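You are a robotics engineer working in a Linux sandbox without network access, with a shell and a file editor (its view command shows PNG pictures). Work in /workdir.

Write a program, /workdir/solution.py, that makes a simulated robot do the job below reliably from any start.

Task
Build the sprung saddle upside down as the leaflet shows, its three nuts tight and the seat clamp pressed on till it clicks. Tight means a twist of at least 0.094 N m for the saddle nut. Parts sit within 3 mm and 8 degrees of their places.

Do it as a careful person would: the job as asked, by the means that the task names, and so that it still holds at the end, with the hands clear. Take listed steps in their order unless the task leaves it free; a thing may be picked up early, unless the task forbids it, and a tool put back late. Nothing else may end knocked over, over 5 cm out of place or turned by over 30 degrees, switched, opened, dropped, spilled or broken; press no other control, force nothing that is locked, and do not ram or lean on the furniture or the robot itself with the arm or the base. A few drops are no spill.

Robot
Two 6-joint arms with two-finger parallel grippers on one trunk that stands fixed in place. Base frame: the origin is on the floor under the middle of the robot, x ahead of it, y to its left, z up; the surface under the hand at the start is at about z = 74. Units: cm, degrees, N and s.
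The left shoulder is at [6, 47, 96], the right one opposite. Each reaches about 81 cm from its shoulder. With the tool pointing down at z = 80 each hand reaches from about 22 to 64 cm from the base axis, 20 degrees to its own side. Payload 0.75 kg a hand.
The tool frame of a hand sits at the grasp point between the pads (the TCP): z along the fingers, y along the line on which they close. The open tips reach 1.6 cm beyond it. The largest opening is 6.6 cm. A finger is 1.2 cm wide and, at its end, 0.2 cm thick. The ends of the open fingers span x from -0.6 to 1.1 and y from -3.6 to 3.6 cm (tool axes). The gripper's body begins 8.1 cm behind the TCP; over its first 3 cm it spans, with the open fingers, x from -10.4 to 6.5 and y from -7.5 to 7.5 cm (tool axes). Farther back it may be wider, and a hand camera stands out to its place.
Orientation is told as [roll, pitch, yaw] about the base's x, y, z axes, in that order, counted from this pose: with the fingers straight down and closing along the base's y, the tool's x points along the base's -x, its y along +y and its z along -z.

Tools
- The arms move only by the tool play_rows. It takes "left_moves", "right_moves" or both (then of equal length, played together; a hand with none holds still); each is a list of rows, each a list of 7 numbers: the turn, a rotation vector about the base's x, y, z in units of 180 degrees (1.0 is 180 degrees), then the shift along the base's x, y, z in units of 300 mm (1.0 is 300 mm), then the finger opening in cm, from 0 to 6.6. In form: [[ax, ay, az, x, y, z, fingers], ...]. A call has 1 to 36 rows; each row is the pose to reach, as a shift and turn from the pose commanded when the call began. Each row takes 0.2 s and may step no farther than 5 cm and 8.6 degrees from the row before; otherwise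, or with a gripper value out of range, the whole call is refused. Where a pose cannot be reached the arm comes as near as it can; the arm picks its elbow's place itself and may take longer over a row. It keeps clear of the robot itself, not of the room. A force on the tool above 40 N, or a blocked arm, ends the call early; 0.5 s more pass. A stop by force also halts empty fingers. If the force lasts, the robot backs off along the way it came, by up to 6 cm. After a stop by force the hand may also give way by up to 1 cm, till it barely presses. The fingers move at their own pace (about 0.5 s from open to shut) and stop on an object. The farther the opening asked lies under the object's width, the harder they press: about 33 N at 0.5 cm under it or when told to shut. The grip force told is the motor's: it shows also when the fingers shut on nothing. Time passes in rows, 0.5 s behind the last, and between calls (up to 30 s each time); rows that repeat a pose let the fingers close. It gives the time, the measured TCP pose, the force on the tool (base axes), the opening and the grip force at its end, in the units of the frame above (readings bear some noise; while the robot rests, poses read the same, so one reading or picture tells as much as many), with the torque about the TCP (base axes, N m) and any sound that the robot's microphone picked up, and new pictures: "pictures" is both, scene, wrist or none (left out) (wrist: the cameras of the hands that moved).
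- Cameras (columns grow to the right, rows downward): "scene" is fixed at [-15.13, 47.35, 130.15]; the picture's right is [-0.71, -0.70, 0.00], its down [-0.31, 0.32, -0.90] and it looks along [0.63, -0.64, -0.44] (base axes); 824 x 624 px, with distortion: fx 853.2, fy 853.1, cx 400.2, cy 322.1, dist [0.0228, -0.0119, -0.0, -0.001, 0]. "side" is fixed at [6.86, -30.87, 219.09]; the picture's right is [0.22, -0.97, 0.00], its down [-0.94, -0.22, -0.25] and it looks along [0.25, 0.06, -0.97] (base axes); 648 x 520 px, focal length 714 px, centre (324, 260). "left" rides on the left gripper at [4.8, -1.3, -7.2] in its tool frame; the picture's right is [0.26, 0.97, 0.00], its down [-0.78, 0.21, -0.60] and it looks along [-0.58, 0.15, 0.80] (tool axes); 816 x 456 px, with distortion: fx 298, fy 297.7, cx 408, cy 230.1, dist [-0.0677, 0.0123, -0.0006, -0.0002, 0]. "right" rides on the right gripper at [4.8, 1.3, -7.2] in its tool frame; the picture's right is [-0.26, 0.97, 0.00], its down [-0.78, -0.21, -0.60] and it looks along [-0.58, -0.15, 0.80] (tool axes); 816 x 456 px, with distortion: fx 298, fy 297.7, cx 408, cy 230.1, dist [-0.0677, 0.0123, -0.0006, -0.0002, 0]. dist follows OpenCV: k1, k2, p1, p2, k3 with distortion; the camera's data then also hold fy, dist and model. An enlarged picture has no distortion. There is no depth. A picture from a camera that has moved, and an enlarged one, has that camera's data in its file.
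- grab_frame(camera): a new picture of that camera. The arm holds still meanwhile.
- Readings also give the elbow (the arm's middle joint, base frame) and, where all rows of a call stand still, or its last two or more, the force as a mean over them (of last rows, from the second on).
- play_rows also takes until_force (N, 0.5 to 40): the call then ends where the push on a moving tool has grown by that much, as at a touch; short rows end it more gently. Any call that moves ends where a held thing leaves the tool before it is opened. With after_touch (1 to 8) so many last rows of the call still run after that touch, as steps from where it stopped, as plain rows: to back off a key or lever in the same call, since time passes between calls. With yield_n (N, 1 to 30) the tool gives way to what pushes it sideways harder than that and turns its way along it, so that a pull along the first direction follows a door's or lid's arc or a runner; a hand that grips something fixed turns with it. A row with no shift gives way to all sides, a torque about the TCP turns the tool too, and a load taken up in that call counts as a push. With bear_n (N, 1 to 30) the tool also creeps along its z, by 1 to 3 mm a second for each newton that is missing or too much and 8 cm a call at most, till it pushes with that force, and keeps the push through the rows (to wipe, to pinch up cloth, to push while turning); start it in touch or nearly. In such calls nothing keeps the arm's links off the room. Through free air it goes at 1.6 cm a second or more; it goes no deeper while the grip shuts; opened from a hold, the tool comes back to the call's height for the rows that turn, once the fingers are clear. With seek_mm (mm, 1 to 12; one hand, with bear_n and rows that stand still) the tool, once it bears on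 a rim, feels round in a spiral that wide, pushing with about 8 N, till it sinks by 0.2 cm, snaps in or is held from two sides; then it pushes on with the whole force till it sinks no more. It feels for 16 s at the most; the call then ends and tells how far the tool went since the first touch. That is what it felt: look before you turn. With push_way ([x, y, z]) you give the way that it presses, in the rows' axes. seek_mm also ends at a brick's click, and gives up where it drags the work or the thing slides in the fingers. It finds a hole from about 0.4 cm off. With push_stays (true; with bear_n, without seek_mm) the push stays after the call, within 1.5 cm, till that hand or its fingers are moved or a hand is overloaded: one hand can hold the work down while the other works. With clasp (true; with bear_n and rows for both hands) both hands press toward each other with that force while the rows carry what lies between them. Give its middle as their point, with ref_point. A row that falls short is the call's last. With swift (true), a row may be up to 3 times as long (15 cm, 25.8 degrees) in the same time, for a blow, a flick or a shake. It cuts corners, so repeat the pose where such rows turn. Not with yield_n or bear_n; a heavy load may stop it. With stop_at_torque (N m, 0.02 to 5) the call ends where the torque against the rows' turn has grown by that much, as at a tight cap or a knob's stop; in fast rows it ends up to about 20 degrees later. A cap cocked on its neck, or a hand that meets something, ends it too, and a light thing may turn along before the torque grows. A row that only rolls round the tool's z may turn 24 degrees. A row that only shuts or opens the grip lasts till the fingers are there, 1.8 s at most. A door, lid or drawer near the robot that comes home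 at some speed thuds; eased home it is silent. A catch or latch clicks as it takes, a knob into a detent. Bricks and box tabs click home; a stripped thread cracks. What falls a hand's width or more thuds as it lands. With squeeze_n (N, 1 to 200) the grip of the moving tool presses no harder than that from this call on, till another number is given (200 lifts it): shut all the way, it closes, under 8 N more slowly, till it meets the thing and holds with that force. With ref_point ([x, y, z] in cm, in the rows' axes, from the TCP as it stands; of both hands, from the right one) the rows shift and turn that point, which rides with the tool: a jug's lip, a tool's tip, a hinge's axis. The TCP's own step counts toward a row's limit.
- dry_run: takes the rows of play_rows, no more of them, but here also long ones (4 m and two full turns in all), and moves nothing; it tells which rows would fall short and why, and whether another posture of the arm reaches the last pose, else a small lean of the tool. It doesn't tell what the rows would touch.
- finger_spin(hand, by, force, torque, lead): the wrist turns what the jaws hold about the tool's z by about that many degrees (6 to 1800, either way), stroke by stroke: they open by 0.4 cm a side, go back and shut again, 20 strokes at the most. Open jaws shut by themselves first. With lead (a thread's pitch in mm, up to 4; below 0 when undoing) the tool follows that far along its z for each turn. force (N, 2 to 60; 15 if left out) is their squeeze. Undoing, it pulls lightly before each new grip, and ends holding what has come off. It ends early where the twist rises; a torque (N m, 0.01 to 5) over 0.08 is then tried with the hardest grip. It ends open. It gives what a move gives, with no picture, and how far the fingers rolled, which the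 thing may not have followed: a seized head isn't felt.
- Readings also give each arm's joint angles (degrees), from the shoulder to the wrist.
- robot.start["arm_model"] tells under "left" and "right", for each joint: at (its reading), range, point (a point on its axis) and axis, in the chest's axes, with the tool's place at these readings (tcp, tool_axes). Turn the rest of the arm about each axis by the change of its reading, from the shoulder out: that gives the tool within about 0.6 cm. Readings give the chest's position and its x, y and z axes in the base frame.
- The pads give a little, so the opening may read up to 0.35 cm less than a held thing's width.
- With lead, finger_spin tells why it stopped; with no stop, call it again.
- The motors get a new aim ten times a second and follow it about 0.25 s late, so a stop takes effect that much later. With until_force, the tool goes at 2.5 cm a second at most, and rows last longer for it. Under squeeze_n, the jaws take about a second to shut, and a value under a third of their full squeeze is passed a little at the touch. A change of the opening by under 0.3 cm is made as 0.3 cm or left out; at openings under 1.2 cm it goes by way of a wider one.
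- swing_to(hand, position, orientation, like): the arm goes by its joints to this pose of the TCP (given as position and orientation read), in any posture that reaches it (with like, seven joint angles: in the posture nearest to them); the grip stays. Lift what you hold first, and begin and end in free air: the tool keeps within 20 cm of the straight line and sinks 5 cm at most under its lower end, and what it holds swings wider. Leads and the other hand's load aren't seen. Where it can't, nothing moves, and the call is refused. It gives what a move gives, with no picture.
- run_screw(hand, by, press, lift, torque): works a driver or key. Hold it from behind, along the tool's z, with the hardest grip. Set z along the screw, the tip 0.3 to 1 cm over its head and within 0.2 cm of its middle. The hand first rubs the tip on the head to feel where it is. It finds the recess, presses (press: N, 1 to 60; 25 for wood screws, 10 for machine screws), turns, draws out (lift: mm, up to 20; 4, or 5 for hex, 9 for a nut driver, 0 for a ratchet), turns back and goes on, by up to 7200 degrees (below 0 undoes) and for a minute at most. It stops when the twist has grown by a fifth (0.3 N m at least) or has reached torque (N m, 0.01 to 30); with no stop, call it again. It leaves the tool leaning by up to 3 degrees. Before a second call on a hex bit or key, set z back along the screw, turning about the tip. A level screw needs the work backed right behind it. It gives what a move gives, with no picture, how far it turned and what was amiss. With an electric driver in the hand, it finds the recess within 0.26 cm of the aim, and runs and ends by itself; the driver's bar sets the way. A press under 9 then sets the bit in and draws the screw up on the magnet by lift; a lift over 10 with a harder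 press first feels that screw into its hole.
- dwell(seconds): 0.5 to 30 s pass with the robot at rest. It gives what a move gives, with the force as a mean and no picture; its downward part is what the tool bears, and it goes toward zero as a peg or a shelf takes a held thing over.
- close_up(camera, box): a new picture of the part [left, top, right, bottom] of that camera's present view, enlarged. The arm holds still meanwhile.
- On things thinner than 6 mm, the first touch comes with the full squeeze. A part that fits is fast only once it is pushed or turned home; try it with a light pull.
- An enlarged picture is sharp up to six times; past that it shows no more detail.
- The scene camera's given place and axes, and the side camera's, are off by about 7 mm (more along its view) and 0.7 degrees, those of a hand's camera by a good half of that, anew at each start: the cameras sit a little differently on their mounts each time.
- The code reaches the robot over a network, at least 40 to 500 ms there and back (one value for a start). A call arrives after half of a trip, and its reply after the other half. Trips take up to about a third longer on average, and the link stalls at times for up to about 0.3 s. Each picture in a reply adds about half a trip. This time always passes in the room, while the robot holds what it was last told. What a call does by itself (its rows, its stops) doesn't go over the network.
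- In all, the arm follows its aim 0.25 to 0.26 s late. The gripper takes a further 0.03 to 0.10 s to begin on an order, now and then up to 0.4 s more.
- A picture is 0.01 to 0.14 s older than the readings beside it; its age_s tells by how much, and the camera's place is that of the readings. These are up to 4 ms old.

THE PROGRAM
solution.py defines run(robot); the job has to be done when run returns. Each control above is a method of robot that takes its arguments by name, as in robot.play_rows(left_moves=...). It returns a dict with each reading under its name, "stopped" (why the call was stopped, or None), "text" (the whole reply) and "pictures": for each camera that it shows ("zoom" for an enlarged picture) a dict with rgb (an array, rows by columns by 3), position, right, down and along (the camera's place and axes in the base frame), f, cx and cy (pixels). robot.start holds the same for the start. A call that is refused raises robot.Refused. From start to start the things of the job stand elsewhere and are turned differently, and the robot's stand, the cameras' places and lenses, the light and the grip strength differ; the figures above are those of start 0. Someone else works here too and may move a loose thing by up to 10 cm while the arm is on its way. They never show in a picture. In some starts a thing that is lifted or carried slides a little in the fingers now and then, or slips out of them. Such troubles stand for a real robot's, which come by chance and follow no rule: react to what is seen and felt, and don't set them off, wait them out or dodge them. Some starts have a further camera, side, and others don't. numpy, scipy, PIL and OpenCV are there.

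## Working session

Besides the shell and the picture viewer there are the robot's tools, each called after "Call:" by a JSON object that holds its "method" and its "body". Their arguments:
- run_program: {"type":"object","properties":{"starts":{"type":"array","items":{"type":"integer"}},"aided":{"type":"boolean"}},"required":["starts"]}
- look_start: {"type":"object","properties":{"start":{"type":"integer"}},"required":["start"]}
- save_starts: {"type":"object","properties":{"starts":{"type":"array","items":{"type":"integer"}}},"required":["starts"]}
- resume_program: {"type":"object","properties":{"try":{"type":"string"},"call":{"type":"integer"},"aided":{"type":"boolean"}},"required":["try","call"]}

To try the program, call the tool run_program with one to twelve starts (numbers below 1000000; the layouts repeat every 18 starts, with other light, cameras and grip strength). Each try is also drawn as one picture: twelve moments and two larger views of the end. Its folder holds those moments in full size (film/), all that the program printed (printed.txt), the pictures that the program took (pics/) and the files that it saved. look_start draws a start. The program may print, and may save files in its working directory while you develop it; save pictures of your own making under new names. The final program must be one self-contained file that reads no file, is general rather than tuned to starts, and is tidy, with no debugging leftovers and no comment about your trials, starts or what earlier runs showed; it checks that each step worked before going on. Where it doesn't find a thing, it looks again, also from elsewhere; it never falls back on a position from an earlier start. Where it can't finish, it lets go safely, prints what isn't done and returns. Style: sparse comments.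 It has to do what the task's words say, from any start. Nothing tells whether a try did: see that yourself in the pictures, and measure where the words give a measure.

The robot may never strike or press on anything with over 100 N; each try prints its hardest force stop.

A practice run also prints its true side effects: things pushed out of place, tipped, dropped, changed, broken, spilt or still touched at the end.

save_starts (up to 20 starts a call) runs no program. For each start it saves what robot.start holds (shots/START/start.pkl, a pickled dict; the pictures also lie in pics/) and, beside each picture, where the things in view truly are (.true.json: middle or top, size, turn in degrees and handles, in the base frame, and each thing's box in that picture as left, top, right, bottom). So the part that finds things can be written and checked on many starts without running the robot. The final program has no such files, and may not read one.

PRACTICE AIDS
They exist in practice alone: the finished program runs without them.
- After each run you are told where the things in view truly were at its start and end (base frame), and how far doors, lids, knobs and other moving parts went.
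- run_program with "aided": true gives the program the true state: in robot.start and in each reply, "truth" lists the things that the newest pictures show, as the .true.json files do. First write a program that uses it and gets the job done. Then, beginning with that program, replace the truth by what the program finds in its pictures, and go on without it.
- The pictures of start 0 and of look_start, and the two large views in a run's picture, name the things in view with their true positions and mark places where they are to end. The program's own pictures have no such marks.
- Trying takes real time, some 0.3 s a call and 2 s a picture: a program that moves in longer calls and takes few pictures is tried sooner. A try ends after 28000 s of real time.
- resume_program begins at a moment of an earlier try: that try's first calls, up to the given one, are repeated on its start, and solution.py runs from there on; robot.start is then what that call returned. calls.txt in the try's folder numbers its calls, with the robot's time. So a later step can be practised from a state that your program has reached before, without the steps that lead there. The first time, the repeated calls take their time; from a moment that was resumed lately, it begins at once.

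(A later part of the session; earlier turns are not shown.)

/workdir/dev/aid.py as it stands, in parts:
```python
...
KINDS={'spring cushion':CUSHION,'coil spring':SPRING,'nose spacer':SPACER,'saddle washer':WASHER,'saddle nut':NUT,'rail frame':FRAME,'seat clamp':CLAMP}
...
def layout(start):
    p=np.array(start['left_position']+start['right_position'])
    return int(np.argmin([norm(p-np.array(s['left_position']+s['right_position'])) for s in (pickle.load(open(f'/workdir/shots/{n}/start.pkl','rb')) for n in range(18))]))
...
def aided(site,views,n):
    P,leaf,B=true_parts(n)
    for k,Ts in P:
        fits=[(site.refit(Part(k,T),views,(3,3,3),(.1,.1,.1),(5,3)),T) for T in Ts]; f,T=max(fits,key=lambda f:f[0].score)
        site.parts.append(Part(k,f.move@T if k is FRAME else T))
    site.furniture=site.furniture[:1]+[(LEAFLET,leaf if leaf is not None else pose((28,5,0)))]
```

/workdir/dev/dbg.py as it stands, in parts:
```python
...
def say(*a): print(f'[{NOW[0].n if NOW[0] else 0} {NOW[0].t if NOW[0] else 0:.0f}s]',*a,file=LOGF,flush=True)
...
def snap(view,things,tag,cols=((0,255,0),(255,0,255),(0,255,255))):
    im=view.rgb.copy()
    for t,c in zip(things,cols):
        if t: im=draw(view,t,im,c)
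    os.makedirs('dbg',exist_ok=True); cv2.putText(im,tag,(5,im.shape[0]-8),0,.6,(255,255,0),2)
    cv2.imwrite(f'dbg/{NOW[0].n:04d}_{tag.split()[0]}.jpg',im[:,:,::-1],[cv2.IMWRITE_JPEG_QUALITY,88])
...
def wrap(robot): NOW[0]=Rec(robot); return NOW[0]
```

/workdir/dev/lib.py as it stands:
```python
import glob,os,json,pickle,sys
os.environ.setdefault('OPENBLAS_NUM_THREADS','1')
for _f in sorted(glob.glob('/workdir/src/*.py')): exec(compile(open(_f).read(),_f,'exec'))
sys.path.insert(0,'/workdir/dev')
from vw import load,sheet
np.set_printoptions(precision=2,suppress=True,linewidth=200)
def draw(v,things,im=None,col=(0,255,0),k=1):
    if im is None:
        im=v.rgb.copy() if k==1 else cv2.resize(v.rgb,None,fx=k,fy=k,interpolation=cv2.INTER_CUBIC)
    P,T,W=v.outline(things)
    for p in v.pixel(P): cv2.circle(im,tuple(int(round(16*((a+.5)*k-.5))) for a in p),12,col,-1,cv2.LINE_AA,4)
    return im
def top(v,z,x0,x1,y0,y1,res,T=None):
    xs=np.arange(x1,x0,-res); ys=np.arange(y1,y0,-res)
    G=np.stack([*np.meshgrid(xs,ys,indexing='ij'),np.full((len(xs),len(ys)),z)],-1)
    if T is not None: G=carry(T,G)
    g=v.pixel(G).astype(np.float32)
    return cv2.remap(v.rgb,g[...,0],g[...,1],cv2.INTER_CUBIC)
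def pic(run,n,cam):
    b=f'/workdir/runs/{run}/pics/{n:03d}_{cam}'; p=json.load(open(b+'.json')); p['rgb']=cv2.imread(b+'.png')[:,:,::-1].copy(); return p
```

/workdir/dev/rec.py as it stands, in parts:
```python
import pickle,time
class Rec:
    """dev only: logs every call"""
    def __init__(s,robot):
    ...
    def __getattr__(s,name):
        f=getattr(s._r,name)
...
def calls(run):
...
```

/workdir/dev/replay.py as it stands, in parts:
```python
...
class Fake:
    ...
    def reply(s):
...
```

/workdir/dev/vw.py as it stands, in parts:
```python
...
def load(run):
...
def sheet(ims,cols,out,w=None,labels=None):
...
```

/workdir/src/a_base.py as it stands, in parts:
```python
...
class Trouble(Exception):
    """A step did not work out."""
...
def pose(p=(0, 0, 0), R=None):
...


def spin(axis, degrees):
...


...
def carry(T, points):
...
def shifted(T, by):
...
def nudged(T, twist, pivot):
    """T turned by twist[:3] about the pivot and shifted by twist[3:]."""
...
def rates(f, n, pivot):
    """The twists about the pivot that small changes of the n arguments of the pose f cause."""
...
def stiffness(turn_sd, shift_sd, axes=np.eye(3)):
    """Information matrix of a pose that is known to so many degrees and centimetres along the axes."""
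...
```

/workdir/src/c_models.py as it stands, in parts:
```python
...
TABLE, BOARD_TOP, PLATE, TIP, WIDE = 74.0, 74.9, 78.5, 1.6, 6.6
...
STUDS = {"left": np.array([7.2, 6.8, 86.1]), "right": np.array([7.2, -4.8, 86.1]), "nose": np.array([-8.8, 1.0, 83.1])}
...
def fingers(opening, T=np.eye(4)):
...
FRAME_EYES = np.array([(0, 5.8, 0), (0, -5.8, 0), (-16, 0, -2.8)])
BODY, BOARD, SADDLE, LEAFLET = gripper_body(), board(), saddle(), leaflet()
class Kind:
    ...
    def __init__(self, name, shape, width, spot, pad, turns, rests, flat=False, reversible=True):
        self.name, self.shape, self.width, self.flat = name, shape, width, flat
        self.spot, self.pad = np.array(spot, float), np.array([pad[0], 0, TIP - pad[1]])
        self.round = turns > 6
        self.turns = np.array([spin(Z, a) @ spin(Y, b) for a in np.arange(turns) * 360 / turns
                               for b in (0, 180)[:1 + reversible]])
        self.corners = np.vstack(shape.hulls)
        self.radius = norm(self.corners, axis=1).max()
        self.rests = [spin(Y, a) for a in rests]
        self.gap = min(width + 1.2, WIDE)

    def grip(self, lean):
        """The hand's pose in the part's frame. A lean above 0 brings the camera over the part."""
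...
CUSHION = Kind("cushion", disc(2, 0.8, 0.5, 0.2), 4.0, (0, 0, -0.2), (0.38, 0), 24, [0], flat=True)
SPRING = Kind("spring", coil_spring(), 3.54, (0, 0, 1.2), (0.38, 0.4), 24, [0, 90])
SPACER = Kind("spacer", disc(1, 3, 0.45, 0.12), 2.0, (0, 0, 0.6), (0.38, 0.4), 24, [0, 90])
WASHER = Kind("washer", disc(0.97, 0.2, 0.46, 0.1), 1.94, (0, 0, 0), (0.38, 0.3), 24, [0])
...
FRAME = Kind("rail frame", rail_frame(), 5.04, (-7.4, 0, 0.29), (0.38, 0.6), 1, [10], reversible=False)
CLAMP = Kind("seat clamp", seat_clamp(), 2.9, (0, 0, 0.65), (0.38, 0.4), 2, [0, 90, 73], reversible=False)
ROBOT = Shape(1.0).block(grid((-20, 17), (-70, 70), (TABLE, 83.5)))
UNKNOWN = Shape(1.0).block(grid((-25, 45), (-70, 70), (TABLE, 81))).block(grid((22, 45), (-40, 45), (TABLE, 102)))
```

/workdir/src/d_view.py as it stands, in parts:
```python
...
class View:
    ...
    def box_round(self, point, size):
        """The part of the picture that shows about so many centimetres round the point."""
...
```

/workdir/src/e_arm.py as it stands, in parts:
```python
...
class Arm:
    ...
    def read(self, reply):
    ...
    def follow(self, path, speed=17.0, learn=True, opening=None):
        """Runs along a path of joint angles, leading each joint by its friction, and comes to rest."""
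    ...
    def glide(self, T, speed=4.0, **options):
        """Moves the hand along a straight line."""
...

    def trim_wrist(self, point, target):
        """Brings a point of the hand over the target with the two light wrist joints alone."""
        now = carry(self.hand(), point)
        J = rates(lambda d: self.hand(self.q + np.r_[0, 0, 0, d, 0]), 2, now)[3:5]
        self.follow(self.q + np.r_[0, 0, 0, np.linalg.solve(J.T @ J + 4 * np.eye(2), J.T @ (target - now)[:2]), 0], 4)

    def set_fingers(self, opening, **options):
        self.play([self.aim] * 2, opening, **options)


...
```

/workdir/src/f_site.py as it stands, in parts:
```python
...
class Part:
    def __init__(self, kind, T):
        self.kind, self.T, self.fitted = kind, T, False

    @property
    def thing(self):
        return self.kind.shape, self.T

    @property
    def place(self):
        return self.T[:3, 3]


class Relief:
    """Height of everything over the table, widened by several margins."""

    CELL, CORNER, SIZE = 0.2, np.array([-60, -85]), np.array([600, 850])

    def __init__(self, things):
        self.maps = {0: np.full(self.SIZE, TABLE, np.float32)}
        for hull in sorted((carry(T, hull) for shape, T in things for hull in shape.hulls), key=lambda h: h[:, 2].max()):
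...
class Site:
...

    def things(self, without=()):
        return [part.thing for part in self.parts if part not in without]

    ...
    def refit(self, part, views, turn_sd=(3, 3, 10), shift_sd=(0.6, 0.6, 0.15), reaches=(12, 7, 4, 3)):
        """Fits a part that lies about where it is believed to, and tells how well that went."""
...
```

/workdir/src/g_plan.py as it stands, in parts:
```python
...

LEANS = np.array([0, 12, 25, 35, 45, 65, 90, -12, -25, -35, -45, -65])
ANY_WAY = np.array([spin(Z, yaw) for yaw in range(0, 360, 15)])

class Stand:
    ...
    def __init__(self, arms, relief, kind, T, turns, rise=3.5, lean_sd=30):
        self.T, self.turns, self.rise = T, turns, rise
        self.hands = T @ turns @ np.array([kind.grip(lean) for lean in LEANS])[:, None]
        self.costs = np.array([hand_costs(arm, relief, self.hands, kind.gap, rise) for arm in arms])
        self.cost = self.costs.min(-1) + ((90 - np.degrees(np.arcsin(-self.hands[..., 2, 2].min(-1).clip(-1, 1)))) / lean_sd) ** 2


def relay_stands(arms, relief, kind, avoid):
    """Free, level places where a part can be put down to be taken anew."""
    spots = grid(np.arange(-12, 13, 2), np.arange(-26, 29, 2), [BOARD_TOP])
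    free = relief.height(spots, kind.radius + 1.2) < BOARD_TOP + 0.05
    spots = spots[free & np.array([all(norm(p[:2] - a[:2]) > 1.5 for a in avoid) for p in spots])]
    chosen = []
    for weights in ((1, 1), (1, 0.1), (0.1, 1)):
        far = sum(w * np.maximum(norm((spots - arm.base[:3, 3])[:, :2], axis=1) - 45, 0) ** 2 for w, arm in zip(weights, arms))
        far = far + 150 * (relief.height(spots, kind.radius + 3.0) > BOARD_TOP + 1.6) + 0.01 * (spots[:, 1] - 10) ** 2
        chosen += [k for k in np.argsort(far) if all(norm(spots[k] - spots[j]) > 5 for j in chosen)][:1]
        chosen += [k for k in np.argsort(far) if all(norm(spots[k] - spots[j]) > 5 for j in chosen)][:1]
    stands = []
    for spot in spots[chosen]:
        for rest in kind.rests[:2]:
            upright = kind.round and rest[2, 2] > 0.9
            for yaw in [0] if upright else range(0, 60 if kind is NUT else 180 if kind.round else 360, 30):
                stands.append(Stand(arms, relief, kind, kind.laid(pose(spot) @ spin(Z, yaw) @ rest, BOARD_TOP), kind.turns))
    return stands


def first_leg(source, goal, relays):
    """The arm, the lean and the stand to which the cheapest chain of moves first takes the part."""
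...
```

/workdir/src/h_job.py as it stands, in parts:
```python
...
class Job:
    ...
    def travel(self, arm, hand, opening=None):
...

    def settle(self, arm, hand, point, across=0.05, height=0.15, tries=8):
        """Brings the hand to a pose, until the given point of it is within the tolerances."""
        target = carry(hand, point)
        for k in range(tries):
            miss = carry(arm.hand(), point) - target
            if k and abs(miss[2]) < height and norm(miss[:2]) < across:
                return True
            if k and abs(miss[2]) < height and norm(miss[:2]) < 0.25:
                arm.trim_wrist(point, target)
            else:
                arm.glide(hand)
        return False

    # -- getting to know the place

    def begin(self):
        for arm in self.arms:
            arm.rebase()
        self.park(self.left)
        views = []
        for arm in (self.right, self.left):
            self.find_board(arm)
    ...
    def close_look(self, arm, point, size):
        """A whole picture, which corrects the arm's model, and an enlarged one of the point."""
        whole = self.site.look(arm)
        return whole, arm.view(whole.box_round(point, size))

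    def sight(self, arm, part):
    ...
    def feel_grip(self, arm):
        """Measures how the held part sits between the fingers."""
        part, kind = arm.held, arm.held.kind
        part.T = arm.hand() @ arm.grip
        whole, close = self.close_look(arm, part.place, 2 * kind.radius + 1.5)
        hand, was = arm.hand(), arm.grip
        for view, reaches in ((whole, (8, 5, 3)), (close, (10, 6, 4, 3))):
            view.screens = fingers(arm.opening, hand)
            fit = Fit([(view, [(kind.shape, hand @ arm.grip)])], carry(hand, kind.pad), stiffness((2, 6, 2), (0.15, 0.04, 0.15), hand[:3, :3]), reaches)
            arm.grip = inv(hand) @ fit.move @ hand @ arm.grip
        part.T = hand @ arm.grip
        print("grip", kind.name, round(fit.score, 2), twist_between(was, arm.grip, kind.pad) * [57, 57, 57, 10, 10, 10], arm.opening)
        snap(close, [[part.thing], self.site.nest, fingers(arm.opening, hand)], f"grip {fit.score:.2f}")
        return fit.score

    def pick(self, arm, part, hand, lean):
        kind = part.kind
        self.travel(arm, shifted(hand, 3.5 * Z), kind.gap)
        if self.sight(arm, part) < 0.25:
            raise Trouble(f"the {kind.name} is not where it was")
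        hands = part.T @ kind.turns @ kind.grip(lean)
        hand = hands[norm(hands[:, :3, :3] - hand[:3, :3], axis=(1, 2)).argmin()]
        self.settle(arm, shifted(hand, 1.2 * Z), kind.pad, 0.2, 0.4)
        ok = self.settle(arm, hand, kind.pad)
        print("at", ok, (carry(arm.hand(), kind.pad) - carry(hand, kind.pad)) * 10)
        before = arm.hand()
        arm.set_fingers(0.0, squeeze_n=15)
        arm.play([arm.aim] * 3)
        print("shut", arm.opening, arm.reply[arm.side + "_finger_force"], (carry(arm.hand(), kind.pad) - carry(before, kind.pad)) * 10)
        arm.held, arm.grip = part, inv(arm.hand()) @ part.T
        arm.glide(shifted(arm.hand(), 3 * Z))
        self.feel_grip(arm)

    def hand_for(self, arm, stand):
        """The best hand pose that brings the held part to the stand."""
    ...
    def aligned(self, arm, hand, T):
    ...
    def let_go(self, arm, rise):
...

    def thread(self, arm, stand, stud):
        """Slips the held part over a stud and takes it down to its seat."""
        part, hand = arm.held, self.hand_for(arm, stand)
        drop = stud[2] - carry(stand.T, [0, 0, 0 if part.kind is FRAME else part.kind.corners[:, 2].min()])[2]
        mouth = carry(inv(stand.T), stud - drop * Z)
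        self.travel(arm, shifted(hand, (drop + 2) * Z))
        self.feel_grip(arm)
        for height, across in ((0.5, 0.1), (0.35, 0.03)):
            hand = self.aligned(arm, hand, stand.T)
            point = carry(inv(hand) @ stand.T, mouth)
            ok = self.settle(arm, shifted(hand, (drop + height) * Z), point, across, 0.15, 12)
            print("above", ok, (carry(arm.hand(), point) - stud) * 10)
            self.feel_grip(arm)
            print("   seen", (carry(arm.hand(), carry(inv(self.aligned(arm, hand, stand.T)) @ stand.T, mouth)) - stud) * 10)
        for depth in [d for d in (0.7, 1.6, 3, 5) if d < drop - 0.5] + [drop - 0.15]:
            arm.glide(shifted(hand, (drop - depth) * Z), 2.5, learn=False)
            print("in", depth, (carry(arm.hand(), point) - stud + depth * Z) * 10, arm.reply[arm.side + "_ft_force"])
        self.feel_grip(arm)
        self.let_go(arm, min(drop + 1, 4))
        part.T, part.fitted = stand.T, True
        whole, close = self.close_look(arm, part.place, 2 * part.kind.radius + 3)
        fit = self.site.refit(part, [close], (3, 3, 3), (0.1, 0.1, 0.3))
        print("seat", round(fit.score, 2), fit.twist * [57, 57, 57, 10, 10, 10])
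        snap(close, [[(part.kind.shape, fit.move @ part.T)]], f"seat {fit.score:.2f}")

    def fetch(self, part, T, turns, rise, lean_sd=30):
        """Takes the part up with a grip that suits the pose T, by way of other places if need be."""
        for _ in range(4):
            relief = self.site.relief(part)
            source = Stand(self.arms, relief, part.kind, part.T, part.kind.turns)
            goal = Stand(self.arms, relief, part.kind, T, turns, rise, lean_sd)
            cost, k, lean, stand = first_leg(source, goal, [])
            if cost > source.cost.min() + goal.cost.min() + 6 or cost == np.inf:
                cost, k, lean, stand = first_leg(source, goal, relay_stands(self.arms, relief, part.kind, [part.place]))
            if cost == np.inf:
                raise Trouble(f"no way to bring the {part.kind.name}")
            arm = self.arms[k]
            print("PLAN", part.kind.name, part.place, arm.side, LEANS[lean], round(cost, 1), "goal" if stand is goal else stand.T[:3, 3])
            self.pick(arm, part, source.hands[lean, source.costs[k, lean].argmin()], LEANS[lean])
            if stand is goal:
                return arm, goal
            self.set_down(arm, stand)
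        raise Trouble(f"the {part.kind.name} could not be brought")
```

```bash
cd /workdir; grep -v ' reg ' runs/011_start0/log.txt | cut -c1-130
```

```text
[24 47s] PLAN cushion [ 1.6 21.8 75.3] right -25 2.8 goal
[28 59s] sight cushion 0.57 [ 1.61 21.87 75.28] True
[31 66s] at True [-0.26 -0.1   0.7 ]
[33 69s] shut 3.74 15.2 [1.66 0.3  0.76]
[36 71s] grip cushion 0.38 [-0.3   1.07  0.15 -1.7  -0.31 -0.65] 3.74
[39 76s] grip cushion 0.45 [-0.11 -0.47  0.17 -0.33 -0.4   0.87] 3.74
[44 86s] above True [-0.25 -0.21  6.15]
[46 86s] grip cushion 0.56 [ 0.23 -0.56  0.25 -0.59 -0.53  1.25] 3.74
[46 86s]    seen [ 0.34 -0.28  5.28]
[57 104s] above True [-0.01  0.16  3.88]
[59 104s] grip cushion 0.61 [ 0.09 -0.36  0.19 -0.29 -0.22  0.63] 3.74
[59 104s]    seen [ 0.04 -0.41  3.23]
[60 108s] in 0.7 [1.26 1.23 4.28] [-0.7, 0.0, -1.2]
[61 110s] in 1.6 [0.9  1.28 1.96] [-0.7, 1.3, -0.3]
[62 112s] in 3 [0.81 1.31 0.91] [-0.4, 0.7, -0.7]
[63 114s] in 5 [ 0.4   0.72 -0.27] [0.5, 1.0, -1.1]
[64 117s] in 7.449999999999994 [1.15 1.06 1.01] [1.3, 1.3, 0.0]
[66 117s] grip cushion 0.6 [ 0.5  -1.58 -0.25 -0.07  0.01  0.75] 3.74
[70 122s] seat 0.61 [-1.19  0.23 -0.   -0.18 -0.56 -0.01]
[70 122s] PLAN cushion [12.3 39.6 74.4] left -12 7.9 [-6.  20.  75.3]
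[74 131s] sight cushion 0.64 [12.44 39.62 74.46] True
[80 143s] at True [-0.15 -0.04  0.93]
[82 147s] shut 3.77 12.5 [ 0.39 -0.21  0.31]
[85 149s] grip cushion 0.55 [ 0.19  0.16 -0.03 -0.71  0.25  0.51] 3.77
[88 154s] grip cushion 0.59 [ 0.29 -0.25 -0.11 -0.2   0.2   0.58] 3.77
[94 162s] sight cushion 0.62 [-6.18 20.21 75.32] True
[94 162s] PLAN cushion [-6.18 20.21 75.32] right -12 1.9 goal
[98 174s] sight cushion 0.58 [-6.2  20.2  75.28] True
[100 179s] at True [-0.21  0.28  1.4 ]
[102 182s] shut 3.74 15.3 [0.41 0.41 0.53]
[105 184s] grip cushion 0.63 [-0.52 -1.38  0.27 -2.77 -0.23  1.64] 3.74
[108 189s] grip cushion 0.61 [-0.25 -0.73  0.04 -0.09 -0.    0.41] 3.74
[109 192s] above True [-0.85 -0.11  4.71]
[111 192s] grip cushion 0.63 [-0.03  0.04 -0.01  0.02  0.01 -0.08] 3.74
[111 192s]    seen [-1.11 -0.75  4.72]
[123 212s] above False [1.   0.53 3.08]
[125 212s] grip cushion 0.63 [ 0.42  0.03 -0.08  0.05  0.   -0.16] 3.74
[125 212s]    seen [ 0.31 -0.07  3.13]
[126 215s] in 0.7 [1.34 1.18 2.18] [0.6, -0.4, -0.5]
[127 217s] in 1.6 [1.32 0.79 1.82] [-0.9, -2.3, -1.8]
[128 220s] in 3 [0.12 0.53 2.13] [-0.7, -0.3, -0.4]
[129 222s] in 5 [0.19 0.53 1.36] [-1.7, -1.0, -1.7]
[130 224s] in 7.449999999999994 [0.31 0.79 1.36] [-4.8, -1.9, -1.9]
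[132 224s] grip cushion 0.65 [-0.16  0.05 -0.02  0.12  0.05 -0.22] 3.74
[136 230s] seat 0.66 [-0.28 -1.54  0.   -0.68 -0.63 -0.47]
[136 230s] PLAN spring [ 9.1 19.8 77.4] right -25 3.6 goal
[139 234s] sight spring 0.63 [ 9.19 19.92 77.36] True
[147 249s] at True [ 0.15 -0.24  0.17]
[149 252s] shut 3.47 13.1 [0.18 0.12 0.7 ]
[152 254s] grip spring 0.6 [-0.01  0.57 -0.04 -0.66 -0.34 -0.86] 3.47
[155 259s] grip spring 0.68 [ 0.11  0.09 -0.05  0.16 -0.   -0.04] 3.47
[157 264s] above True [-0.39 -0.29  3.91]
[159 264s] grip spring 0.7 [ 0.02  0.02 -0.01 -0.   -0.02 -0.  ] 3.47
[159 264s]    seen [-0.78 -1.34  3.63]
[162 270s] above True [ 0.2  -0.22  3.64]
[164 270s] grip spring 0.7 [ 0.   -0.    0.   -0.   -0.01 -0.01] 3.47
[164 270s]    seen [-0.52 -1.08  3.45]
[165 273s] in 0.7 [-0.34 -0.37 -1.11] [1.6, -0.7, -1.7]
[166 274s] in 1.6 [-0.39 -0.5  -1.33] [-0.5, -1.2, -3.0]
[167 276s] in 3 [-0.67 -0.2  -1.74] [2.7, 1.4, -2.0]
[168 279s] in 5 [-0.45 -0.6  -1.23] [4.5, 0.2, -1.0]
[169 281s] in 6.649999999999997 [ 0.05  0.24 -0.68] [2.3, 0.4, -1.0]
[171 281s] grip spring 0.58 [-0.04 -0.36  0.   -0.68 -0.17  0.76] 3.46
[175 286s] seat 0.55 [-0.16 -0.05  0.   -0.42 -0.53 -0.36]
[175 286s] PLAN spring [-6.6 34.9 76.5] right -35 5.2 goal
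[178 291s] sight spring 0.49 [-6.51 35.11 76.44] True
[182 300s] at True [ 0.02  0.41 -0.49]
[184 303s] shut 3.47 12.7 [-0.27  0.03  0.76]
[187 306s] grip spring 0.36 [ 0.14 -3.8  -0.02 -0.47  0.25 -0.96] 3.47
[190 311s] grip spring 0.4 [ 0.14  0.59  0.01  0.92  0.07 -1.12] 3.47
[192 315s] above True [-0.14 -0.59  3.99]
[194 315s] grip spring 0.43 [ 0.07 -0.01 -0.05  0.06 -0.01 -0.08] 3.47
[194 315s]    seen [-0.54 -1.33  4.02]
[202 329s] above True [-0.07 -0.27  3.58]
[204 329s] grip spring 0.42 [ 0.01 -0.01 -0.01 -0.03  0.    0.03] 3.47
[204 329s]    seen [-0.78 -0.89  3.57]
[205 332s] in 0.7 [-0.48 -0.37 -1.06] [1.5, 0.4, -1.6]
[206 334s] in 1.6 [-0.65 -0.24 -0.71] [-1.2, -0.8, -1.9]
[207 336s] in 3 [-0.29 -0.28  1.19] [-0.1, -0.2, -0.1]
[208 339s] in 5 [-0.95 -0.52 -0.9 ] [-2.2, -0.2, -2.2]
[209 341s] in 6.649999999999997 [-0.91 -0.77 -0.27] [1.3, 0.3, -0.9]
[211 341s] grip spring 0.52 [ 0.03 -0.18 -0.04 -0.75  0.06  0.15] 3.47
[215 346s] seat 0.52 [-0.2   0.3   0.   -0.49 -0.81  0.2 ]
[215 346s] PLAN spacer [-14.9  23.1  76.4] right 0 1.0 goal
[218 350s] sight spacer 0.8 [-14.93  23.16  76.43] True
[223 361s] at True [0.05 0.32 0.73]
[225 364s] shut 1.92 13.2 [0.31 0.82 0.62]
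[228 366s] grip spacer 0.65 [ 0.62  0.08 -0.35 -0.33 -0.79 -0.48] 1.92
[231 372s] grip spacer 0.66 [-0.06  0.04  0.01  0.01  0.01 -0.04] 1.92
[233 376s] above True [ 0.28 -0.26  4.42]
[235 376s] grip spacer 0.68 [-0.01  0.04  0.01  0.04  0.01 -0.07] 1.92
[235 376s]    seen [-0.58 -1.05  4.72]
[247 397s] above False [-0.2  -0.06  4.69]
[249 397s] grip spacer 0.69 [-0.03 -0.05  0.   -0.03 -0.01  0.04] 1.92
[249 397s]    seen [-0.77 -0.84  4.54]
[250 400s] in 0.7 [ 0.63  0.05 -0.35] [0.4, 0.8, -1.1]
[251 402s] in 1.6 [0.69 0.52 0.08] [2.0, 0.6, -0.4]
[252 404s] in 3 [ 0.15  0.68 -0.03] [-1.0, -0.9, -1.7]
[253 406s] in 4.449999999999994 [0.58 1.01 0.28] [0.6, 1.5, -0.8]
[255 406s] grip spacer 0.59 [-0.13  0.18  0.02  0.05  0.05 -0.12] 1.92
[259 410s] seat 0.76 [ 0.05 -0.42 -0.   -0.17  0.18  0.67]
[259 410s] cpu 13.504515853
```

```bash
cd /workdir; tail -32 runs/011_start3/log.txt | cut -c1-150; ls runs/011_start3/dbg; cat > dev/sh.py <<'EOF'
import sys,glob,cv2
from vw import sheet
run=sys.argv[1]; lo,hi=int(sys.argv[2]),int(sys.argv[3]); cols=int(sys.argv[4]) if len(sys.argv)>4 else 3; pat=sys.argv[5] if len(sys.argv)>5 else ''
F=[f for f in sorted(glob.glob(f'/workdir/runs/{run}/dbg/*{pat}*.jpg')) if lo<=int(f.split('/')[-1][:4])<=hi]
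sheet([cv2.imread(f)[:,:,::-1].copy() for f in F],cols,'/tmp/a.png',w=min(816,1600//cols),labels=[f.split('/')[-1][:4] for f in F])
EOF
python dev/sh.py 011_start3 0 99 2
```

```text
[31 57s] shut 3.75 15.7 [0.76 0.28 0.34]
[33 59s]    reg left 0.8 121 [0.04 0.02 0.03] [0.  0.1 0. ] chi 0.3
[34 59s] grip cushion 0.48 [ 1.46  0.81 -0.22  0.19  0.73 -0.62] 3.75
[36 62s]    reg left 0.59 555 [-0.08  0.08 -0.03] [ 0.  -0.3  0.4] chi 0.7
[37 62s] grip cushion 0.6 [-0.11 -0.72  0.08 -0.57  0.5   1.18] 3.75
[42 69s]    reg left 0.59 657 [-0.02  0.02 -0.04] [-0.1 -0.2  0.1] chi 0.4
[43 69s] sight cushion 0.56 [-12.01  10.18  75.25] True
[43 69s] PLAN cushion [-12.01  10.18  75.25] right -12 2.1 goal
[46 80s]    reg right 0.75 326 [0.03 0.14 0.03] [-1.6 -0.4 -0.7] chi 0.9
[47 80s] sight cushion 0.58 [-12.02  10.19  75.25] True
[49 84s] at True [-0.11  0.43  1.15]
[51 87s] shut 3.75 15.3 [0.21 0.12 0.29]
[53 89s]    reg right 0.73 278 [-0.02  0.02 -0.01] [ 0.  -0.3 -0. ] chi 0.8
[54 89s] grip cushion 0.66 [-0.31 -1.52  0.06 -0.94 -0.28  1.5 ] 3.75
[55 92s] Traceback (most recent call last):
  File "solution.py", line 10, in run
    job.thread(arm,stand,S)
    ~~~~~~~~~~^^^^^^^^^^^^^
  File "/workdir/src/h_job.py", line 170, in thread
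    self.travel(arm, shifted(hand, (drop + 2) * Z))
    ~~~~~~~~~~~^^^^^^^^^^^^^^^^^^^^^^^^^^^^^^^^^^^^
  File "/workdir/src/h_job.py", line 25, in travel
    arm.follow(path, opening=opening, learn=False)
    ~~~~~~~~~~^^^^^^^^^^^^^^^^^^^^^^^^^^^^^^^^^^^^
  File "/workdir/src/e_arm.py", line 189, in follow
    self.play(paced([self.aim] + aims + [aims[-1], self.lead(path[-1], 0)]), opening)
    ~~~~~~~~~^^^^^^^^^^^^^^^^^^^^^^^^^^^^^^^^^^^^^^^^^^^^^^^^^^^^^^^^^^^^^^^^^^^^^^^^
  File "/workdir/src/e_arm.py", line 174, in play
    raise Trouble(f"the {self.side} arm was stopped: {self.reply['stopped']}")
lib.Trouble: the right arm was stopped: stopped in row 11 (right hand): the held thing left the tool; the commanded pose is now the measured one

[55 92s] cpu 9.169715904
0027_sight.jpg
0034_grip.jpg
0037_grip.jpg
0043_sight.jpg
0047_sight.jpg
0054_grip.jpg
```

View /tmp/a.png

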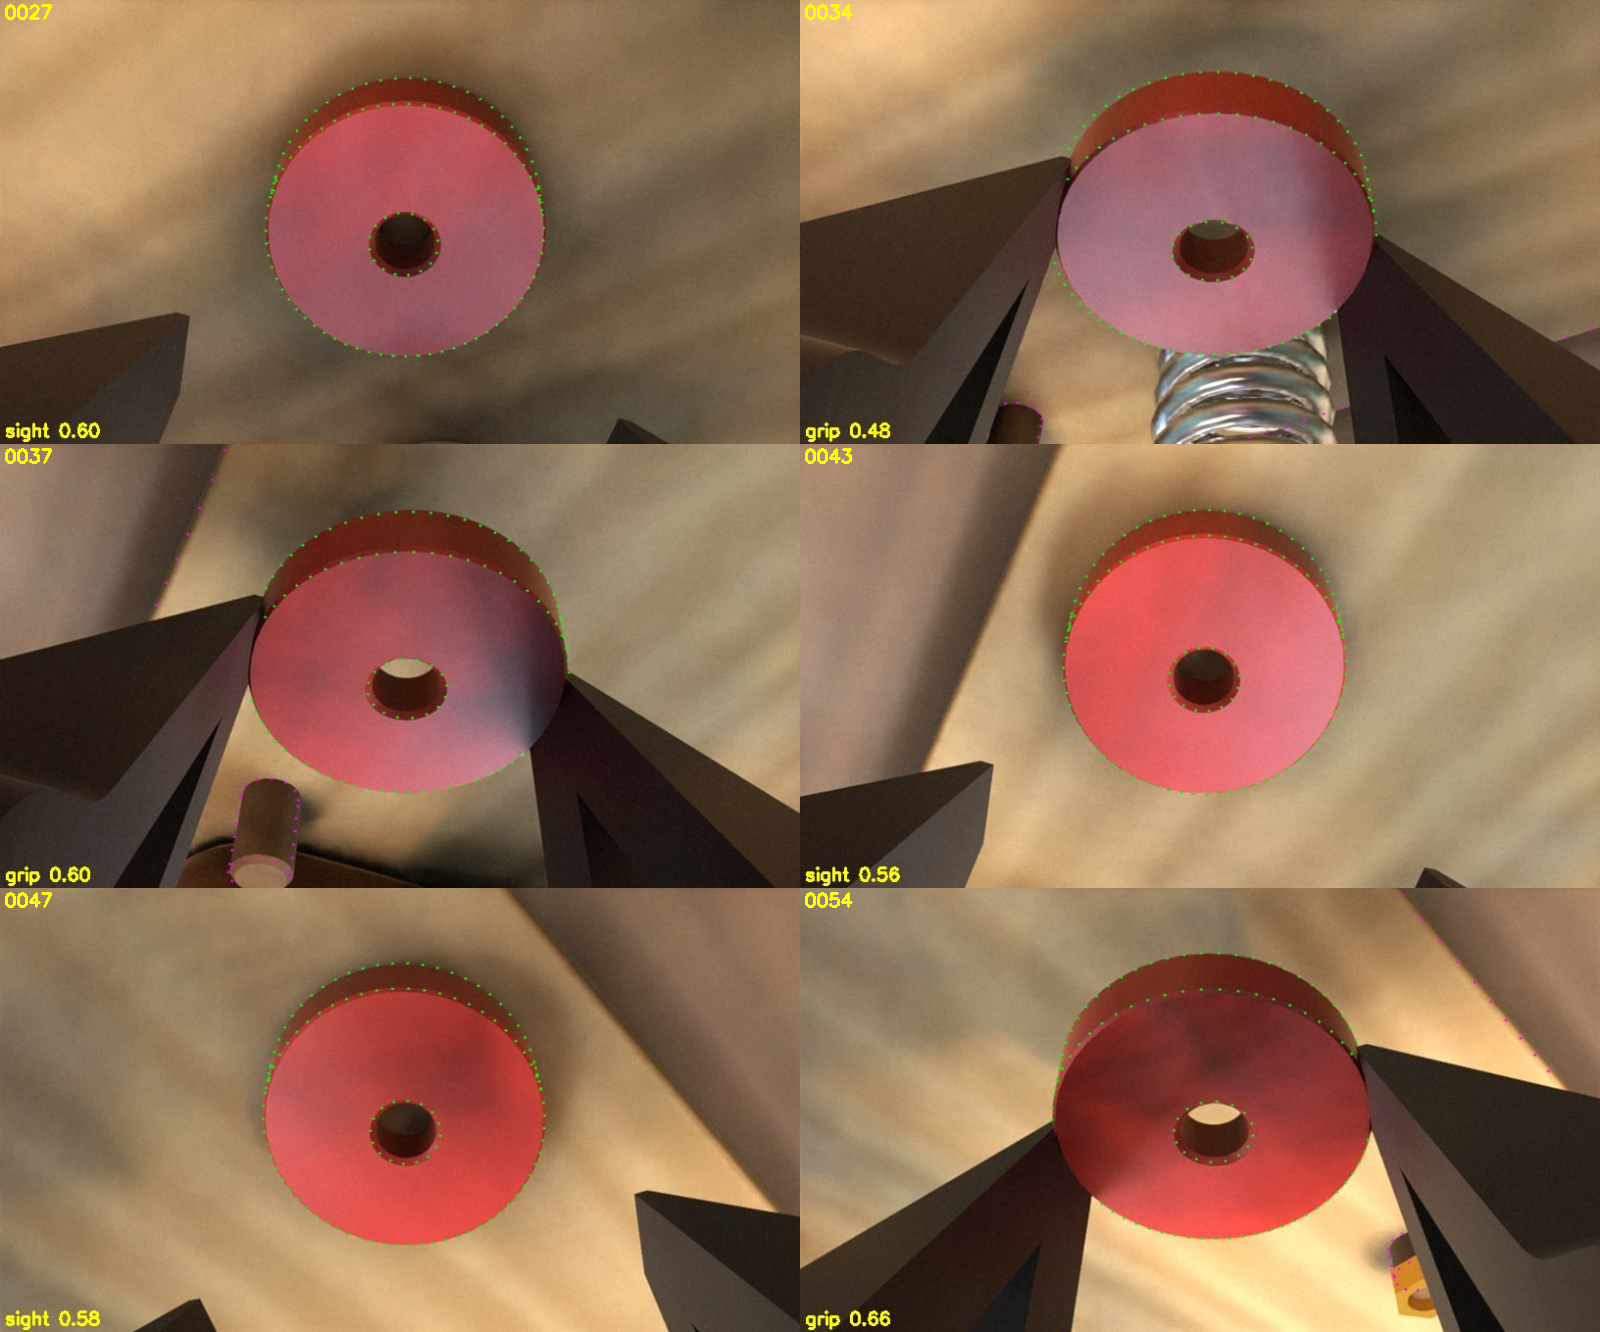

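```bash
cd /workdir; python - <<'EOF'
import sys; sys.path.insert(0,'dev')
from replay import *
C=calls('011_start3'); n,k,r=C[-1]; p0=np.array(C[-4][2]['right_position']); print(p0)
print(p0+np.array(k['right_moves'])[:,3:6]*30); print(r['text'][:200]); print([ (a,b) for a,b in r.items() if a.startswith('right') or 'sound' in a])
EOF
grep -v ' reg ' runs/011_start1/log.txt | cut -c1-130 | sed -n '40,100p'; grep -v ' reg ' runs/011_start1/log.txt | grep ' in 0.7'
```

```text
[32.47  3.28 79.8 ]
[[ 32.68   3.52  80.93]
 [ 35.3    2.43  82.73]
 [ 37.78   1.1   84.23]
 [ 40.15  -0.38  85.73]
 [ 42.42  -2.01  87.24]
 [ 44.57  -3.78  88.75]
 [ 46.59  -5.69  90.26]
 [ 48.48  -7.72  91.77]
 [ 50.23  -9.86  93.27]
 [ 51.83 -12.11  94.78]
 [ 51.83 -12.17  91.94]
 [ 51.71 -12.31  89.11]
 [ 51.71 -12.31  89.11]
 [ 51.63 -12.21  90.23]]
t: 92.3
left_position: [28.15, 48.13, 105.95]
left_orientation: [-0.1, 0.1, -0.1]
left_ft_force: [1.0, 0.5, 0.0]
left_wrist_torque: [0.04, -0.05, 0.01]
left_opening: 5.15
left_finger_force: 0.1
left_j
[('right_position', [51.7, -11.46, 92.87]), ('right_orientation', [-1.0, -12.8, 46.8]), ('right_ft_force', [-0.2, -0.4, -0.1]), ('right_wrist_torque', [0.05, -0.09, 0.01]), ('right_opening', 0.28), ('right_finger_force', 0.1), ('right_joint angles', [37.5, 39.3, 0.0, 56.6, 1.1, 71.3, -9.4]), ('right_elbow', [24.7, -32.61, 115.41]), ("right joints allow a turn about the tool's z of", [180.0, -160.0])]
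[96 149s] sight spring 0.6 [ 7.17 17.67 77.33] True
[100 156s] at True [ 0.41  0.07 -0.49]
[102 159s] shut 3.46 12.4 [-0.43  0.46 -0.33]
[105 161s] grip spring 0.53 [ 0.14 -1.59 -0.04  0.15 -0.04 -0.61] 3.46
[108 165s] grip spring 0.65 [ 0.29  0.92 -0.09 -0.28 -0.11  0.32] 3.46
[110 169s] above True [-0.35  0.24  4.21]
[112 169s] grip spring 0.68 [-0.3   0.44  0.11  0.29  0.13 -0.31] 3.46
[112 169s]    seen [-0.43  0.39  4.49]
[118 178s] above True [-0.18  0.01  4.34]
[120 178s] grip spring 0.7 [-0.01  0.44  0.04  0.28  0.06 -0.31] 3.46
[120 178s]    seen [-0.28  0.03  4.42]
[121 180s] in 0.7 [-0.46 -0.31 -0.76] [2.7, 1.4, -2.1]
[122 182s] in 1.6 [-0.54 -0.78  0.83] [-0.4, 1.0, -1.2]
[123 183s] in 3 [-0.26 -0.4  -0.39] [0.6, 0.1, -1.4]
[124 185s] in 5 [-0.26 -0.7  -0.23] [1.2, 0.6, -1.2]
[125 187s] in 6.649999999999997 [-0.28 -0.84  1.12] [-3.6, -2.6, -1.3]
[127 187s] grip spring 0.57 [-0.01 -0.87  0.   -0.04  0.03  0.05] 3.46
[131 191s] seat 0.57 [ 0.29 -1.14  0.    0.41  0.32  0.11]
[131 191s] PLAN spring [20.7 29.3 75.7] left 45 11.0 goal
[135 200s] sight spring 0.59 [20.91 29.46 75.75] True
[138 206s] at True [ 0.47 -0.1   1.43]
[140 209s] shut 3.46 13.1 [0.06 0.02 0.26]
[143 211s] grip spring 0.76 [ 0.04 -0.65  0.34 -1.32  0.32 -0.41] 3.46
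[146 219s] grip spring 0.77 [ 0.1   0.02  0.08  0.27 -0.07 -0.42] 3.46
[149 223s] above True [-0.51  0.31  3.88]
[151 223s] grip spring 0.78 [ 0.01  0.01  0.02 -0.01  0.02  0.01] 3.46
[151 223s]    seen [-0.97 -0.04  4.38]
[161 238s] above True [-0.02  0.23  3.02]
[163 238s] grip spring 0.79 [ 0.02  0.    0.02  0.   -0.01  0.02] 3.46
[163 238s]    seen [-0.39  0.    3.56]
[164 240s] in 0.7 [ 0.01  1.2  -0.37] [-2.1, 4.0, -2.7]
[165 242s] in 1.6 [0.12 1.09 1.33] [0.0, -0.3, -1.5]
[166 244s] in 3 [-0.25  1.33 -1.34] [-0.5, 2.3, -2.6]
[167 246s] in 5 [-0.39  1.34 -1.55] [-3.3, 5.7, -1.8]
[168 248s] in 6.649999999999997 [ 0.12  1.85 -1.77] [1.5, -4.4, -1.8]
[170 248s] grip spring 0.66 [ 0.07 -0.33  0.04  0.04 -0.09 -0.09] 3.46
[174 252s] seat 0.62 [-0.65 -0.04 -0.    0.19  0.2  -1.05]
[174 252s] PLAN spacer [ -2.  -11.9  76.4] right 0 0.4 goal
[178 263s] sight spacer 0.68 [ -2.02 -11.92  76.41] True
[181 268s] at True [ 0.45 -0.15  0.02]
[183 271s] shut 1.93 12.8 [0.2  0.12 0.22]
[186 273s] grip spacer 0.46 [ 0.3  -1.19 -0.15  0.31 -0.53 -0.19] 1.93
[189 276s] grip spacer 0.67 [-0.23  0.88 -0.06 -0.36 -0.18  0.28] 1.93
[190 278s] above True [-0.06 -0.58  4.53]
[192 278s] grip spacer 0.66 [-0.12  0.01  0.01  0.06  0.03 -0.11] 1.93
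[192 278s]    seen [ 0.82 -0.52  4.85]
[195 283s] above True [-0.22  0.03  4.02]
[197 283s] grip spacer 0.67 [ 0.05  0.04  0.   -0.03 -0.01  0.08] 1.93
[197 283s]    seen [0.6  0.13 3.99]
[198 285s] in 0.7 [-0.28 -0.15  0.51] [2.7, 2.3, 0.7]
[199 287s] in 1.6 [-0.17 -0.02  0.89] [-2.0, -1.9, -0.9]
[200 289s] in 3 [-0.44  0.23  0.56] [-1.1, -1.1, -1.7]
[201 291s] in 4.449999999999994 [-0.48 -0.46 -0.13] [0.7, 1.0, 0.0]
[203 291s] grip spacer 0.59 [-0.13  0.04  0.04  0.    0.03 -0.03] 1.93
[207 294s] seat 0.67 [ 0.33 -0.18  0.   -0.04 -0.39  0.95]
[207 294s] cpu 13.433864386
[48 77s] in 0.7 [0.55 0.39 1.15] [1.7, 0.8, 0.3]
[82 124s] in 0.7 [ 0.51 -0.2   3.4 ] [-3.6, 6.9, -1.3]
[121 180s] in 0.7 [-0.46 -0.31 -0.76] [2.7, 1.4, -2.1]
[164 240s] in 0.7 [ 0.01  1.2  -0.37] [-2.1, 4.0, -2.7]
[198 285s] in 0.7 [-0.28 -0.15  0.51] [2.7, 2.3, 0.7]
```

```bash
cd /workdir; tail -5 runs/011_start0/calls.txt | cut -c1-200; python - <<'EOF'
s=open('src/c_models.py').read()
s=s.replace('''        self.gap = min(width + 1.2, WIDE)
''','''        self.gap = min(width + 1.2, WIDE)
        self.grips = np.array([self.grip(lean) for lean in (0, 12, 25, 35, 45, 65, 90, -12, -25, -35, -45, -65)])
''').replace("ROBOT = Shape","""FRAME.grips = np.array([pose((x, 0, 0.29)) @ spin(Z, yaw) @ pose(-FRAME.spot) @ FRAME.grip(lean)
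                        for x in (-7.4, -4.8) for yaw in (0, 180) for lean in (0, 15, -15, 30, -30)])
ROBOT = Shape""")
open('src/c_models.py','w').write(s)
s=open('src/g_plan.py').read()
s=s.replace("LEANS = np.array([0, 12, 25, 35, 45, 65, 90, -12, -25, -35, -45, -65])\n","").replace("np.array([kind.grip(lean) for lean in LEANS])[:, None]","kind.grips[:, None]")
s=s.replace("((90 - np.degrees(np.arcsin(-self.hands[..., 2, 2].min(-1).clip(-1, 1)))) / lean_sd) ** 2","(np.arccos(-self.hands[..., 2, 2].min(-1).clip(-1, 1)) / (lean_sd * DEG)) ** 2")
s=s.replace("    for spot in spots[chosen]:","    for spot in spots[chosen] if len(spots) else []:")
open('src/g_plan.py','w').write(s)
s=open('src/e_arm.py').read()
a=s.index("    def trim_wrist"); b=s.index("    def set_fingers")
s=s[:a]+'''    def trim_wrist(self, points, targets):
        """Brings points of the hand over their targets with the light wrist joints alone."""
        now = carry(self.hand(), points)
        J = np.vstack([rates(lambda d: self.hand(self.q + np.r_[0 * Z, d]), 3, point)[3:5] for point in now])
        step = np.linalg.solve(J.T @ J + 9 * np.eye(3), J.T @ (targets - now)[:, :2].ravel())
        self.follow(self.q + np.r_[0 * Z, step], 4)

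'''+s[b:]
open('src/e_arm.py','w').write(s)
s=open('src/f_site.py').read()
s=s.replace('''    def things(self, without=()):''','''    @property
    def saddle(self):
        return self.nest[1][1]

    def track_saddle(self, views):
        """The saddle has a little play in its nest."""
        fit = Fit([(view, self.nest[1:]) for view in views], carry(self.saddle, PLATE * Z),
                  stiffness((0.05, 0.05, 0.5), (0.1, 0.1, 0.01)), (6, 4, 3))
        print("   saddle", round(fit.score, 2), fit.count, fit.twist * [57, 57, 57, 10, 10, 10])
        if fit.score > 0.35 and fit.count > 40:
            level = nudged(np.eye(4), fit.twist * [0, 0, 1, 1, 1, 0], fit.pivot)
            self.nest[1] = SADDLE, level @ self.saddle
            for part in self.parts:
                part.T = level @ part.T if part.fitted else part.T

    def things(self, without=()):''')
open('src/f_site.py','w').write(s)
s=open('src/h_job.py').read()
a=s.index("    def settle"); b=s.index("    # -- getting to know")
s=s[:a]+'''    def settle(self, arm, hand, points, across=0.05, height=0.15, tries=8):
        """Brings the hand to a pose, until the given points of it are within the tolerances."""
        points = np.atleast_2d(points)
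        targets = carry(hand, points)
        for k in range(tries):
            miss = carry(arm.hand(), points) - targets
            level, off = k and abs(miss[:, 2].mean()) < height, norm(miss[:, :2], axis=1).max()
            if level and off < across:
                return True
            if level and off < 0.25:
                arm.trim_wrist(points, targets)
            else:
                arm.glide(hand)
        return False

'''+s[b:]
s=s.replace("def pick(self, arm, part, hand, lean):","def pick(self, arm, part, hand, grip):").replace("kind.turns @ kind.grip(lean)","kind.turns @ grip")
s=s.replace("LEANS[lean], round","lean, round").replace(", LEANS[lean])",", part.kind.grips[lean])")
s=s.replace("        snap(close, [[part.thing], self.site.nest","        self.last_views = whole, close\n        snap(close, [[part.thing], self.site.nest")
s=s.replace("            view.screens = fingers(arm.opening, hand)\n","            screens, view.screens = view.screens, fingers(arm.opening, hand)\n").replace("            arm.grip = inv(hand) @ fit.move @ hand @ arm.grip\n","            arm.grip, view.screens = inv(hand) @ fit.move @ hand @ arm.grip, screens\n")
s=s.replace('''        return whole, arm.view(whole.box_round(point, size))
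''','''        close = arm.view(whole.box_round(point, size))
        for view in (whole, close):
            view.screens += self.site.things([arm.held, self.sought])
        return whole, close
''') if 0 else s
s=s.replace("arm.set_fingers(0.0, squeeze_n=15)","arm.set_fingers(0.0, squeeze_n=30 if kind in (FRAME, CLAMP) else 15)")
a=s.index("    def thread"); b=s.index("    def fetch")
s=s[:a]+'''    def line_up(self, arm, stand, seat, holes, drop):
        """Brings the held part just over its place. The seat and the holes are counted from the saddle."""
        hand = self.hand_for(arm, stand)
        self.travel(arm, shifted(hand, (drop + 2) * Z))
        for height, across in ((0.6, 0.15), (0.35, 0.05)):
            self.feel_grip(arm)
            for view in self.last_views:
                view.screens = view.screens + self.site.things([arm.held])
            self.site.track_saddle(self.last_views)
            hand = self.aligned(arm, hand, self.site.saddle @ seat)
            points = carry(inv(hand) @ self.site.saddle, holes)
            ok = self.settle(arm, shifted(hand, (drop + height) * Z), points, across)
            print("above", ok, (carry(arm.hand(), points) - carry(hand, points) - drop * Z).ravel() * 10)
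        return hand, points

    def thread(self, arm, stand, seat, holes, drop):
        """Slips the held part over the studs and takes it down to its seat."""
        part = arm.held
        hand, points = self.line_up(arm, stand, seat, holes, drop)
        for depth in [d for d in (0.8, 2.5, 5) if d < drop - 0.5] + [drop - 0.2]:
            arm.glide(shifted(hand, (drop - depth) * Z), 2.5, learn=False)
            print("in", round(depth, 1), (carry(arm.hand(), points) - carry(hand, points) - (drop - depth) * Z).ravel() * 10, arm.reply[arm.side + "_ft_force"])
        self.feel_grip(arm)
        self.let_go(arm, min(drop + 1, 4))
        part.T, part.fitted = self.site.saddle @ seat, True
        whole, close = self.close_look(arm, part.place, 2 * part.kind.radius + 3)
        fit = self.site.refit(part, [close], (3, 3, 3), (0.1, 0.1, 0.3))
        print("seat", round(fit.score, 2), fit.twist * [57, 57, 57, 10, 10, 10])
        snap(close, [[(part.kind.shape, fit.move @ part.T)]], f"seat {fit.score:.2f}")

'''+s[b:]
s=s.replace("def fetch(self, part, T, turns, rise, lean_sd=30):","def fetch(self, part, T, turns, rise, lean_sd=30, relay=False):").replace('''            if cost == np.inf:
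                raise Trouble(f"no way to bring''','''            if relay:
                relay, stand = False, relay_stands(self.arms, relief, part.kind, [part.place])[0]
                cost, k, lean, stand = first_leg(source, stand, [])
            if cost == np.inf:
                raise Trouble(f"no way to bring''')
open('src/h_job.py','w').write(s)
EOF
cat >> dev/aid.py <<'EOF'
KN={k.name:k for k in KINDS.values()}
def save(job,tag):
    R=job.robot; R.dwell(seconds=.5)
    d=dict(arms=[{k:v for k,v in a.__dict__.items() if k not in('robot','held','reply')} for a in job.arms],held=[job.site.parts.index(a.held) if a.held else None for a in job.arms],
      parts=[{**p.__dict__,'kind':p.kind.name} for p in job.site.parts],saddle=job.site.saddle,furn=[T for s,T in job.site.furniture],working=job.working and job.arms.index(job.working),n=R.n)
    pickle.dump(d,open(f'ck_{tag}.pkl','wb')); print('CHECKPOINT',tag,R.n)
def restore(robot,path):
    d=pickle.load(open(path,'rb')); job=Job(robot); site=job.site
    for p in d['parts']: q=Part(KN[p['kind']],p['T']); q.__dict__.update({**p,'kind':q.kind}); site.parts.append(q)
    for a,s,h in zip(job.arms,d['arms'],d['held']): a.__dict__.update(s); a.held=None if h is None else site.parts[h]; a.read(robot.start)
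    site.nest[1]=SADDLE,d['saddle']; site.furniture=list(zip((ROBOT,LEAFLET),d['furn'])); job.working=None if d['working'] is None else job.arms[d['working']]
    return job
def put(job,kind,stud,z,**k):
    site=job.site; part=min((p for p in site.parts if p.kind is kind and not p.fitted),key=lambda p:p.place[1]); S=STUDS[stud]
    if kind is FRAME: seat=pose((7.2,1,z)); holes=carry(seat,FRAME_EYES); drop=1.8
    else: seat=pose((*S[:2],z)); holes=np.array([[*S[:2],z-kind.corners[:,2].max()]]); drop=S[2]-holes[0,2]
    arm,stand=job.fetch(part,site.saddle@seat,kind.turns,drop+1,**k)
    job.thread(arm,stand,seat,holes,drop)
EOF
cat > solution.py <<'EOF'
import sys,traceback; sys.path.insert(0,'/workdir/dev')
from dbg import *
import aid; from aid import *
aid.print=say
def run(robot):
    n=layout(robot.start); robot=wrap(robot); job=Job(robot); views=job.begin(); aided(job.site,views,n); site=job.site
    try:
        for kind,stud,z in((CUSHION,'right',78.9),(CUSHION,'left',78.9),(SPRING,'right',81.8),(SPRING,'left',81.8),(SPACER,'nose',80.0)): put(job,kind,stud,z)
        save(job,'five'); put(job,FRAME,'left',84.3); save(job,'frame')
        put(job,WASHER,'right',84.9); save(job,'w1'); put(job,WASHER,'left',84.9,relay=True); save(job,'w2')
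    except Exception: say(traceback.format_exc())
    say('cpu',time.process_time())
EOF
```

```text
255 406.5 s close_up
256 408.1 s play_rows
257 410.5 s play_rows
258 410.8 s grab_frame
259 411.4 s close_up
```

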